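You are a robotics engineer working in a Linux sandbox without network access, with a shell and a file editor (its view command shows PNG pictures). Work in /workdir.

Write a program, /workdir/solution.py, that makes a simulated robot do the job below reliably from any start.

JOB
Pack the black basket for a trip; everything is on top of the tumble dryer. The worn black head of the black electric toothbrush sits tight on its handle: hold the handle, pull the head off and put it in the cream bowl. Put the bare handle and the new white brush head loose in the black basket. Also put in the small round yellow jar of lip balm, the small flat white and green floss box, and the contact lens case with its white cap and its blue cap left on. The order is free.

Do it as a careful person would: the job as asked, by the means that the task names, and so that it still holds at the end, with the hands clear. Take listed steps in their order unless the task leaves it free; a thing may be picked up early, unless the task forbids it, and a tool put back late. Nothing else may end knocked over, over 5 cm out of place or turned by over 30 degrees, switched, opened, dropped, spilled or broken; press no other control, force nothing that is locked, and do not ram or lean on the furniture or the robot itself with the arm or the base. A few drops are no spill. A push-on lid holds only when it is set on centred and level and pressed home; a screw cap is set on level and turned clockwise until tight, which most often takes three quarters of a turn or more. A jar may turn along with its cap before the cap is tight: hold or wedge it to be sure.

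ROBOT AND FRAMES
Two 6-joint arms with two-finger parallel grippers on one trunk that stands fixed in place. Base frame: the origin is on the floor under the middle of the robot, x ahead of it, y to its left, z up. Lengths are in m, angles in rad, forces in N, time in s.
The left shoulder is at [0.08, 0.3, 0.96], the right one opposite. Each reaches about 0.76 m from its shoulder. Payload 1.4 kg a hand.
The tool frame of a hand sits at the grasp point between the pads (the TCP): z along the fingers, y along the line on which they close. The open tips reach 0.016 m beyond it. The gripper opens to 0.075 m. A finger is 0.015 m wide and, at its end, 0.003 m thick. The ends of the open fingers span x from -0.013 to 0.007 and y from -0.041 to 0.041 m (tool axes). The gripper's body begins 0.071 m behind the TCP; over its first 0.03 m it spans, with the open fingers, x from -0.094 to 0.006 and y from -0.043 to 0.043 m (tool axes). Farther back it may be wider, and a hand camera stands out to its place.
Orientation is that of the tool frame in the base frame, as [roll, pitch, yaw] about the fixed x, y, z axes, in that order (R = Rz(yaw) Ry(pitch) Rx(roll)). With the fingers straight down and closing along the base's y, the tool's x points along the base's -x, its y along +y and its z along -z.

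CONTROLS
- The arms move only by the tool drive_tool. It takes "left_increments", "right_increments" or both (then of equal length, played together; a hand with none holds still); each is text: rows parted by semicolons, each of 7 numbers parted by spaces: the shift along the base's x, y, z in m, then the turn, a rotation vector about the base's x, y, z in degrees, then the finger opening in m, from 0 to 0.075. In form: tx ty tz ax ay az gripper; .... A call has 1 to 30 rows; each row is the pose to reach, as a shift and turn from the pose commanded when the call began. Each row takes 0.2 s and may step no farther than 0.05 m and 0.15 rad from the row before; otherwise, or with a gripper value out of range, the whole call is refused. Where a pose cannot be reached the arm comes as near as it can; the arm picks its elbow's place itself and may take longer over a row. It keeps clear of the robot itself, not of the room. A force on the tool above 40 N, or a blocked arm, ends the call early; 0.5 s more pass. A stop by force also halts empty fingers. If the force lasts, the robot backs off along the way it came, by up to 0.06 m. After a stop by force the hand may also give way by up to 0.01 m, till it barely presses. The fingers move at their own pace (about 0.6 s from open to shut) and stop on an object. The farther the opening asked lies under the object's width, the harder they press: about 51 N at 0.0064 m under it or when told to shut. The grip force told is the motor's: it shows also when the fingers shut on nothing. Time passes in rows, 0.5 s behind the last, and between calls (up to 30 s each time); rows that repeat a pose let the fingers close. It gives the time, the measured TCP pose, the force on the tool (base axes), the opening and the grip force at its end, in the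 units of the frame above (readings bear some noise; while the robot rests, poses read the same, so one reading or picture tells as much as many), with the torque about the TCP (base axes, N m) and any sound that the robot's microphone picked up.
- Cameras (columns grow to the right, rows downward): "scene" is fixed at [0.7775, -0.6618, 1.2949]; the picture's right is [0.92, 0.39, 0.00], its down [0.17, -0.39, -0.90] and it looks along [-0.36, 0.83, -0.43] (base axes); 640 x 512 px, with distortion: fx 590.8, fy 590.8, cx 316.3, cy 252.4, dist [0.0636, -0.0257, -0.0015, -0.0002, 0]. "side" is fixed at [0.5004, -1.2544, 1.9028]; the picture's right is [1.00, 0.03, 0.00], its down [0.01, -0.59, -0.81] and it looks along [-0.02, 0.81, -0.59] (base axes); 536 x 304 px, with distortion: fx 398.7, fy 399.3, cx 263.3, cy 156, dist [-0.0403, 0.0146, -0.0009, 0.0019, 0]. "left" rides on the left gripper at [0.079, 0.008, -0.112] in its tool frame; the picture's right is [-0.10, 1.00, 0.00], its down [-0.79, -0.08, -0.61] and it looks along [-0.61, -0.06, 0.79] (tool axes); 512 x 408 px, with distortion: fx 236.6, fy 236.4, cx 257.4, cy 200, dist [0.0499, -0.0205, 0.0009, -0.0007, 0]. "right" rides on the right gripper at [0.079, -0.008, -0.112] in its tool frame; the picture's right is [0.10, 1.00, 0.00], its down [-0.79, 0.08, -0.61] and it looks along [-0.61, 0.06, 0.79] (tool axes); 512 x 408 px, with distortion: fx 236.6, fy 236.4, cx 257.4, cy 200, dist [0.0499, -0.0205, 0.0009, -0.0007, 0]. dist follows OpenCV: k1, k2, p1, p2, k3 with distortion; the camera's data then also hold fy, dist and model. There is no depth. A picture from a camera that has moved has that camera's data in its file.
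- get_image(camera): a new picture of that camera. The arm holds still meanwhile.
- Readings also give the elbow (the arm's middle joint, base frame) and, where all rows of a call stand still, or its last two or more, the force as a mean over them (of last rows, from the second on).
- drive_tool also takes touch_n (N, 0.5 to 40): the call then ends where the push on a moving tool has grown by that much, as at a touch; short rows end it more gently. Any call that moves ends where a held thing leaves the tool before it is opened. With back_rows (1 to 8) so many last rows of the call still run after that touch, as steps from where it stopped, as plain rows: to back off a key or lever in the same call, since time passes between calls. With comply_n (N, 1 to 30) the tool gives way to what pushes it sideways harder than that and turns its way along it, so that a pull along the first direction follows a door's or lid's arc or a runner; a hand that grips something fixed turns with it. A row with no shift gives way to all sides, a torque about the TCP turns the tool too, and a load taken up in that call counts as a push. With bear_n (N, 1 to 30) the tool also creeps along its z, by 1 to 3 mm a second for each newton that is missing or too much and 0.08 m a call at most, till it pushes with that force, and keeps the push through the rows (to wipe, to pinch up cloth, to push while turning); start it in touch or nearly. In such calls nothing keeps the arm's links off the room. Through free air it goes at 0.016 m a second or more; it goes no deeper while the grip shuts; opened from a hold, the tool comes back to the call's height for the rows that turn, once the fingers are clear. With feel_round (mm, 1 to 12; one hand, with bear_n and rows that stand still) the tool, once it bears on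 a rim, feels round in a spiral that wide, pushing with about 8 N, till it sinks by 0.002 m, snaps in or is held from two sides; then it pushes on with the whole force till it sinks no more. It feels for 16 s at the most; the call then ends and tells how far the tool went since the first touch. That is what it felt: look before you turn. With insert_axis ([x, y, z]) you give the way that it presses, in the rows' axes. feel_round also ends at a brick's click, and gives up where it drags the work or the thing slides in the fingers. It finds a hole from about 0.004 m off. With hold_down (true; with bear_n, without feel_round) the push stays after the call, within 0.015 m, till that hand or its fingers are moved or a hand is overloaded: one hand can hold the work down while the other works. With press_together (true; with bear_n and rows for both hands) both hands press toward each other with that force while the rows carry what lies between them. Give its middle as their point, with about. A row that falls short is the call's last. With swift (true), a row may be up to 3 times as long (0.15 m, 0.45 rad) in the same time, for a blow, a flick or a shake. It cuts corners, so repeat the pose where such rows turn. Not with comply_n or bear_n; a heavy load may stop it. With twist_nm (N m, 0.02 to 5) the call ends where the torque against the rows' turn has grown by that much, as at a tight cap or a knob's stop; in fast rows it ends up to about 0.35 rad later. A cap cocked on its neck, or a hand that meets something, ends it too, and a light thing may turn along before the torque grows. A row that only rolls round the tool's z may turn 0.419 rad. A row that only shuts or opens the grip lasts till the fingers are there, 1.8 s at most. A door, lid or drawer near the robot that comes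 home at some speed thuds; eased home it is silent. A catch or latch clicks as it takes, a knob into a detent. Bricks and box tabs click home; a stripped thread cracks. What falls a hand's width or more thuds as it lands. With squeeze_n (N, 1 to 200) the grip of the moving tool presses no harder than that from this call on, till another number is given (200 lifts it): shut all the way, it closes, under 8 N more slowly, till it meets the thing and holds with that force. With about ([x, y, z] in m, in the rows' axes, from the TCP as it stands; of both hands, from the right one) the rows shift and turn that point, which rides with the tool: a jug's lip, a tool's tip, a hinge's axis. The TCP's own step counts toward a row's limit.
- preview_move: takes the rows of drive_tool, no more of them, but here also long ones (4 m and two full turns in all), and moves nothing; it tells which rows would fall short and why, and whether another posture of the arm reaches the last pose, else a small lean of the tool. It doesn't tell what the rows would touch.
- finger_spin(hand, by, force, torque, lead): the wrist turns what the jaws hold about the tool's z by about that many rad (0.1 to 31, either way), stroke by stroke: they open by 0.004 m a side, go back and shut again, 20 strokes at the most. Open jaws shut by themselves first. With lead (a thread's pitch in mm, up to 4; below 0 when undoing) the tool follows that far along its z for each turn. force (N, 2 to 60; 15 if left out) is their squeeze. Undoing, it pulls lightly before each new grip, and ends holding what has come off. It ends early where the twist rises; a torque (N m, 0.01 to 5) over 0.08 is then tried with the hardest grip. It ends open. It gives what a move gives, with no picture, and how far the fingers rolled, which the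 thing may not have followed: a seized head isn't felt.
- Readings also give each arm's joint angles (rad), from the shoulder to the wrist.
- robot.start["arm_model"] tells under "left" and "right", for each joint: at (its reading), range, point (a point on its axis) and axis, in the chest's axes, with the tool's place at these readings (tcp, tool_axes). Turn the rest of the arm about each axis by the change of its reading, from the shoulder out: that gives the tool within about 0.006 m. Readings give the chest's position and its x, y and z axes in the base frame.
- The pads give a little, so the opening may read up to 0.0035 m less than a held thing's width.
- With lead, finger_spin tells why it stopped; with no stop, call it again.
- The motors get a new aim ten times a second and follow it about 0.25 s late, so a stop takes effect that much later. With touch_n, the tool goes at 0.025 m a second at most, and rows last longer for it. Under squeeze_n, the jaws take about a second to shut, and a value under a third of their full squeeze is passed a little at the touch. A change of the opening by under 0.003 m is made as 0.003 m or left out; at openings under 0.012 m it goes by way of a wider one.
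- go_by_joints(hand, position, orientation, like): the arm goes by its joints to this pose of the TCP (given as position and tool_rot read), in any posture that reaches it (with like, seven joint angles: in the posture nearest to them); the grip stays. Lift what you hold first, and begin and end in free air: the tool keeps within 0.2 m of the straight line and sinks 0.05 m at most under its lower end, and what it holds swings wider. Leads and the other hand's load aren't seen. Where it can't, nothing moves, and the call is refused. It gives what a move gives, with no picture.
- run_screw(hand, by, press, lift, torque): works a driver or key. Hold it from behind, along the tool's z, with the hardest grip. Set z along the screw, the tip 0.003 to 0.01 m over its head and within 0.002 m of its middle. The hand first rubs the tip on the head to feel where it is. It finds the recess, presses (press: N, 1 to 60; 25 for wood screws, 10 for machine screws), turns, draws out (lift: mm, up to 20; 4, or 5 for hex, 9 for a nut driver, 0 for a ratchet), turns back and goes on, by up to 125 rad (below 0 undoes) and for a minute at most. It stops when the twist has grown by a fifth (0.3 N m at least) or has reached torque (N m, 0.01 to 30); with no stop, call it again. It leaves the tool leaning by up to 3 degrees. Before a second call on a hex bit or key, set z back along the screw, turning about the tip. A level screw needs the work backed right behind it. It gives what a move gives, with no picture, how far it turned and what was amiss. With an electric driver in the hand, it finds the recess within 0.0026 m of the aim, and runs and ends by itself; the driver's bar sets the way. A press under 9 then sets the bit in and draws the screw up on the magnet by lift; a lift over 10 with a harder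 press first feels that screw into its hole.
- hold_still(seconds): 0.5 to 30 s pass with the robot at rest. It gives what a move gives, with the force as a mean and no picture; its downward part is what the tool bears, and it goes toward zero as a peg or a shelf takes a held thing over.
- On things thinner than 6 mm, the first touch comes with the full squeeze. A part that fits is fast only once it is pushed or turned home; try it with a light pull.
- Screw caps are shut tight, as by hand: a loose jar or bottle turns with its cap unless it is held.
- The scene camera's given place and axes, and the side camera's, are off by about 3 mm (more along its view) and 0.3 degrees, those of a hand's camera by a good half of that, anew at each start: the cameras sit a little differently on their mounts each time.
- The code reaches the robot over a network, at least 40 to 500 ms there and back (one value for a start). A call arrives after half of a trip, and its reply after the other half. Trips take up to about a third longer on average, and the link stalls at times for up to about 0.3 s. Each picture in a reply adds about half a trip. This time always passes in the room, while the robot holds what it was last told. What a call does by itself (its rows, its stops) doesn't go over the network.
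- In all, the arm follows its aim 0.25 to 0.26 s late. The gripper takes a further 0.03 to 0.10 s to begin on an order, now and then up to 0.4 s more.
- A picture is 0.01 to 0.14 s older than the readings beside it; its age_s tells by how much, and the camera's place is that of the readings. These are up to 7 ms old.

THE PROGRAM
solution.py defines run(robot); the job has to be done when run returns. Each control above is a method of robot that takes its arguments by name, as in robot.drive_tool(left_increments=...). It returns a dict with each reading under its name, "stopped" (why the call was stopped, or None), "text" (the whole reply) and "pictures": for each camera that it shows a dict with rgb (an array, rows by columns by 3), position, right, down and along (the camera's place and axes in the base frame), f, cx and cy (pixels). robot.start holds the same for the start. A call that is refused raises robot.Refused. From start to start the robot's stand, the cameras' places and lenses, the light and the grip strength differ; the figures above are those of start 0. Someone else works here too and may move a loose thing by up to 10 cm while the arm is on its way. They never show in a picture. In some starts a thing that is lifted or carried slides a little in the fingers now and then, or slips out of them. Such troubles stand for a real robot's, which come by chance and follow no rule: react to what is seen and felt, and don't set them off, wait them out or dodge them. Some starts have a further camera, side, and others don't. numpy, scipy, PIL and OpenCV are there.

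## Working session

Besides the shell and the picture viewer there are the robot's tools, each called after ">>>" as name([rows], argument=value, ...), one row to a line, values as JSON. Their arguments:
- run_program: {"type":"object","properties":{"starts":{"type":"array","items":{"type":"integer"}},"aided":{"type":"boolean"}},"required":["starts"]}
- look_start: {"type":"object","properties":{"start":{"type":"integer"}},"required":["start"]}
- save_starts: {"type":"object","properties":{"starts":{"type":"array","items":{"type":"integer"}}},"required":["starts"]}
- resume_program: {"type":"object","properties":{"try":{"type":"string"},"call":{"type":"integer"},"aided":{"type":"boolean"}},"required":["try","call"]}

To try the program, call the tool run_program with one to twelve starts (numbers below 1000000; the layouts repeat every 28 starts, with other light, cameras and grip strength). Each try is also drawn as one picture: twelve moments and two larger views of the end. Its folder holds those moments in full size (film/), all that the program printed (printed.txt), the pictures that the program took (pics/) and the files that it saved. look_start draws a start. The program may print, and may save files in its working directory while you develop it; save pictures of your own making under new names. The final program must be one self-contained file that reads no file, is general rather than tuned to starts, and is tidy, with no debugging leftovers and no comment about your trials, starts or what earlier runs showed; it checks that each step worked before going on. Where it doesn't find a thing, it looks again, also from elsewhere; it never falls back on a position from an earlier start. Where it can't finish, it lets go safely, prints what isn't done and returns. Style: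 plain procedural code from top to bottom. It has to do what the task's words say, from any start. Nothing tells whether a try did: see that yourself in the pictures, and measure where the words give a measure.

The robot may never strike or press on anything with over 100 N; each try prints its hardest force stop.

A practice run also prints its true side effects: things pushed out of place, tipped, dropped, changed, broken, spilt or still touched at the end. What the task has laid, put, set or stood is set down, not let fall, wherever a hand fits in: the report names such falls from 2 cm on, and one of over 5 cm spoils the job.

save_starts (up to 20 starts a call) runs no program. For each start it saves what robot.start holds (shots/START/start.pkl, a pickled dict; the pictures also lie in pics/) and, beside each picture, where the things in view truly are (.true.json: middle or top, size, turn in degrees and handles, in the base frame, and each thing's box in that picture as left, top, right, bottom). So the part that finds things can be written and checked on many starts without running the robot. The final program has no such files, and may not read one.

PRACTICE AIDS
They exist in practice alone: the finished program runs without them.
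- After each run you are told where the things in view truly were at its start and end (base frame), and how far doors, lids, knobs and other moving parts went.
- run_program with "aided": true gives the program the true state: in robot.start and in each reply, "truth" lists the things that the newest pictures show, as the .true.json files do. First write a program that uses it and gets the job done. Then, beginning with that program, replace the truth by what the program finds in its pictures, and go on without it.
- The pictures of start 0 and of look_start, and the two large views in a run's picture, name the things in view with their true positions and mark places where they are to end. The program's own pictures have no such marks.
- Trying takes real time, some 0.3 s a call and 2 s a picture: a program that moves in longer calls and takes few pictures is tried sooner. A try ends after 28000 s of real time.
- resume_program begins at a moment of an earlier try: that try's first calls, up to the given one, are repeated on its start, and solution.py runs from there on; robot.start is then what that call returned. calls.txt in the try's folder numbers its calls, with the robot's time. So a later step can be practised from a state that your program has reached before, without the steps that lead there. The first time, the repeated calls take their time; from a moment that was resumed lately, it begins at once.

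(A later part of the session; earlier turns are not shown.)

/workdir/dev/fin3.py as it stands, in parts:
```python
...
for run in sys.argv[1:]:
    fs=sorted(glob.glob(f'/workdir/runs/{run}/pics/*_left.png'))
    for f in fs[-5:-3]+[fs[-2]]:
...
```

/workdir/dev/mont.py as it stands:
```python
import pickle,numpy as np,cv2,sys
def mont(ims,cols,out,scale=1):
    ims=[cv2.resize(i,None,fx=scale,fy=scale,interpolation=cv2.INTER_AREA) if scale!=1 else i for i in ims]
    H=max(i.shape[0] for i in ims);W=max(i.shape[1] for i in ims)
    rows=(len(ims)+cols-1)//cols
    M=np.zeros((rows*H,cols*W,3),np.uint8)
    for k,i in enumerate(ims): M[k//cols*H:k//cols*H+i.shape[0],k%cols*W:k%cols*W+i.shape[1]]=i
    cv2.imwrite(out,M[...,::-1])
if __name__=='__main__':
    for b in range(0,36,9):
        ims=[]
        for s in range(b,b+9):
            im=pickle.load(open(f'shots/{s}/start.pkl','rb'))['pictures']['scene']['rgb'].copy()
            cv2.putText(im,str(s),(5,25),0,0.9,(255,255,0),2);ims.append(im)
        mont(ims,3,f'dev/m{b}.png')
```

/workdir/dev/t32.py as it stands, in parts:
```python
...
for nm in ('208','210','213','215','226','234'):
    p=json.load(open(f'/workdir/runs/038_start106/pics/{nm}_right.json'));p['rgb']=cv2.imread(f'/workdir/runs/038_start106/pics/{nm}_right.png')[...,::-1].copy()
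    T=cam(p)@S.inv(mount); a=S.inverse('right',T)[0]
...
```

View /workdir/dev/v.png

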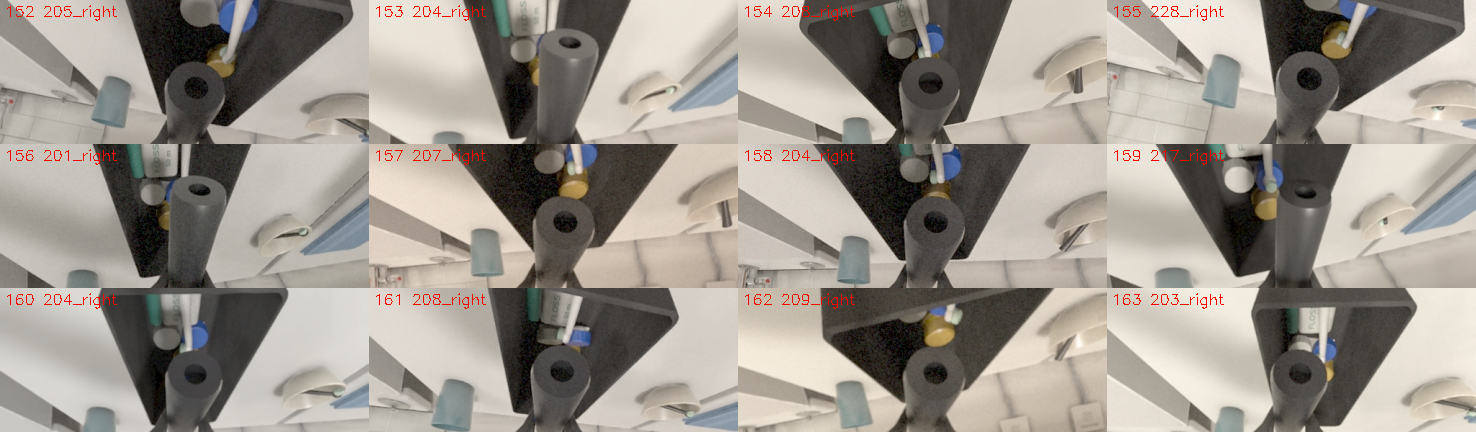

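View /workdir/dev/v2.png

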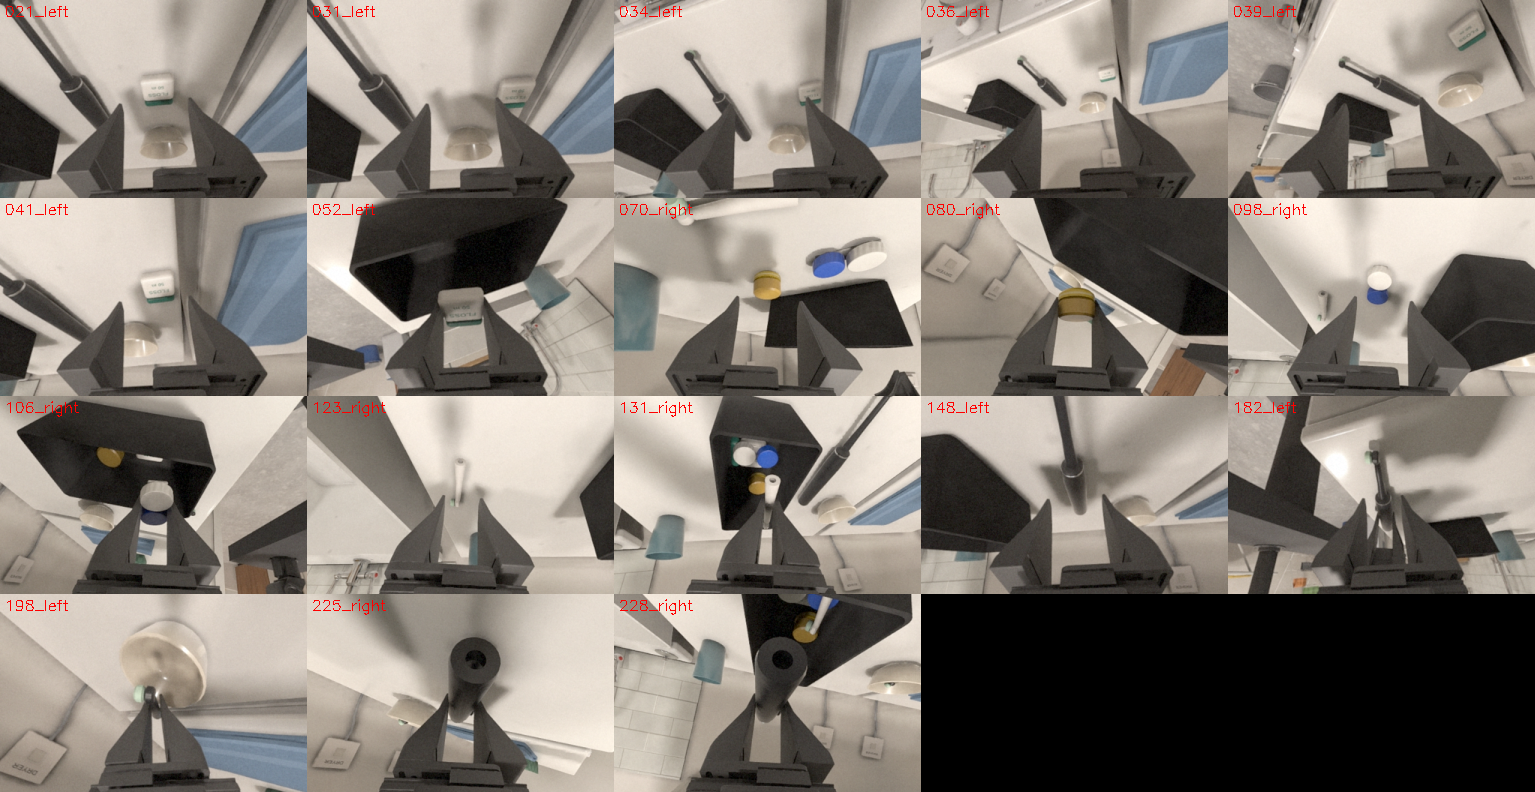

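View /workdir/dev/v3.png

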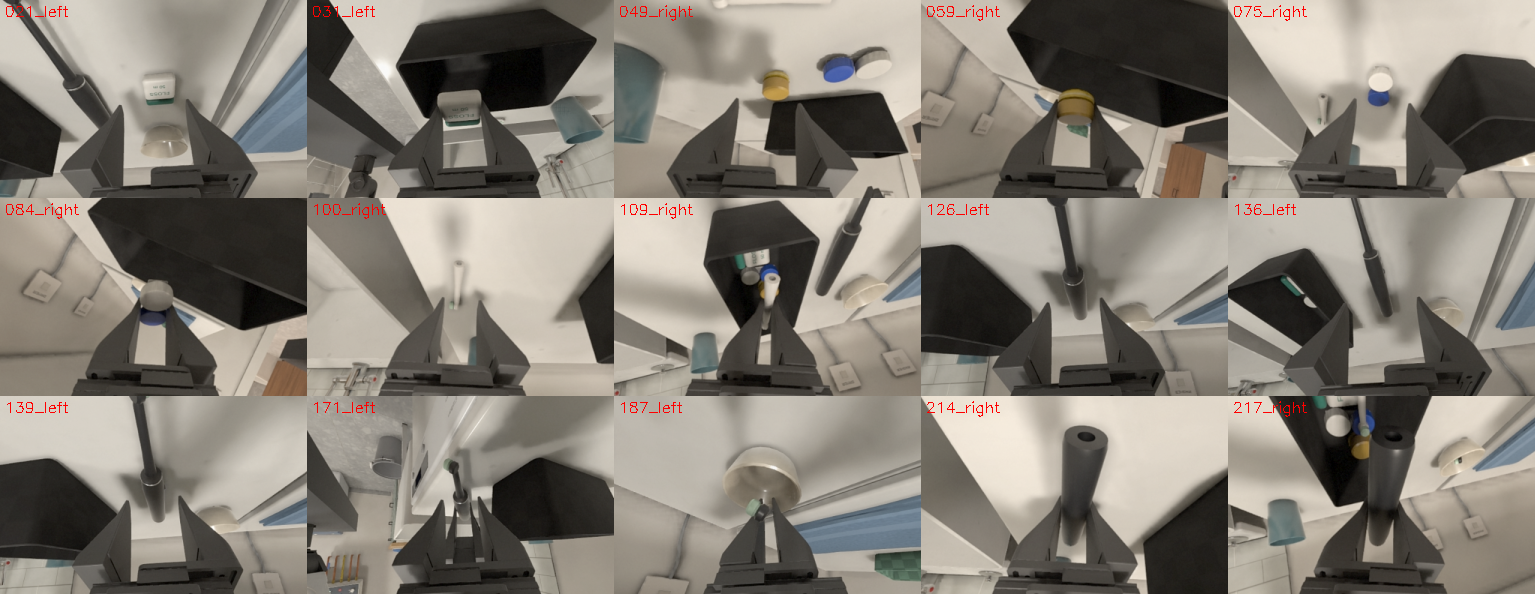

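```bash
cd /workdir && for r in 059_start140 059_start143 059_start144 059_start146 059_start147 060_start157 060_start161 060_start162; do echo -n "$r: "; ls runs/$r/pics/*.png | grep -v /000_ | sed 's#.*/##; s/_left.png/L/; s/_right.png/R/' | sed -n '7,$p' | head -n -6 | tr '\n' ' '; echo; done; cd dev; python - <<'E'
import glob,cv2,numpy as np
from mont import mont
ims=[]
for run in ('059_start144','060_start162'):
    fs=[f for f in sorted(glob.glob(f'/workdir/runs/{run}/pics/*.png')) if '/000_' not in f][6:-6]
    for f in fs:
        im=cv2.imread(f)[...,::-1];im=(255*(im/255.)**0.7).astype(np.uint8)[:280,60:450]
        im=cv2.resize(im,None,fx=.45,fy=.45,interpolation=cv2.INTER_AREA).copy()
        cv2.putText(im,run[-3:]+' '+f.split('/')[-1][:5],(4,12),0,.4,(255,0,0),1);ims.append(im)
mont(ims,8,'/workdir/dev/v.png')
E
```

```text
059_start140: 021L 031L 049R 059R 075R 084R 099R 108R 124L 158L 173L 199R 202R 
059_start143: 021L 032L 049R 059R 075R 084R 099R 108R 125L 159L 175L 178L 203R 206R 
059_start144: 021L 030L 048R 051R 053R 062R 080R 090R 108R 116R 132L 165L 180L 206R 209R 
059_start146: 021L 031L 049R 052R 061R 078R 087R 103R 112R 129L 162L 178L 204R 206R 
059_start147: 021L 024L 033L 050R 060R 078L 088L 106R 114R 132L 164L 180L 208R 211R 
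060_start157: 022L 031L 049R 058R 074R 084R 101R 109R 127L 160L 176L 178L 204R 207R 
060_start161: 021L 032L 050R 053R 062R 080R 089R 105R 113R 129L 163L 179L 206R 208R 
060_start162: 021L 031L 048R 051R 060R 077R 079R 088R 106R 114R 131L 164L 178L 205R 209R 
```

View /workdir/dev/v.png

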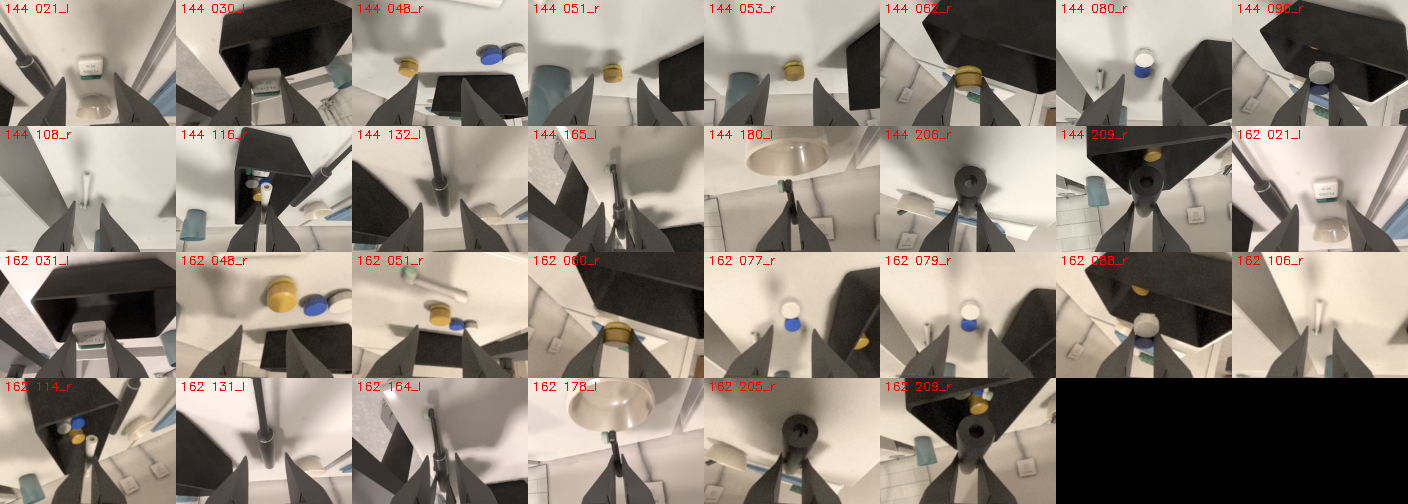

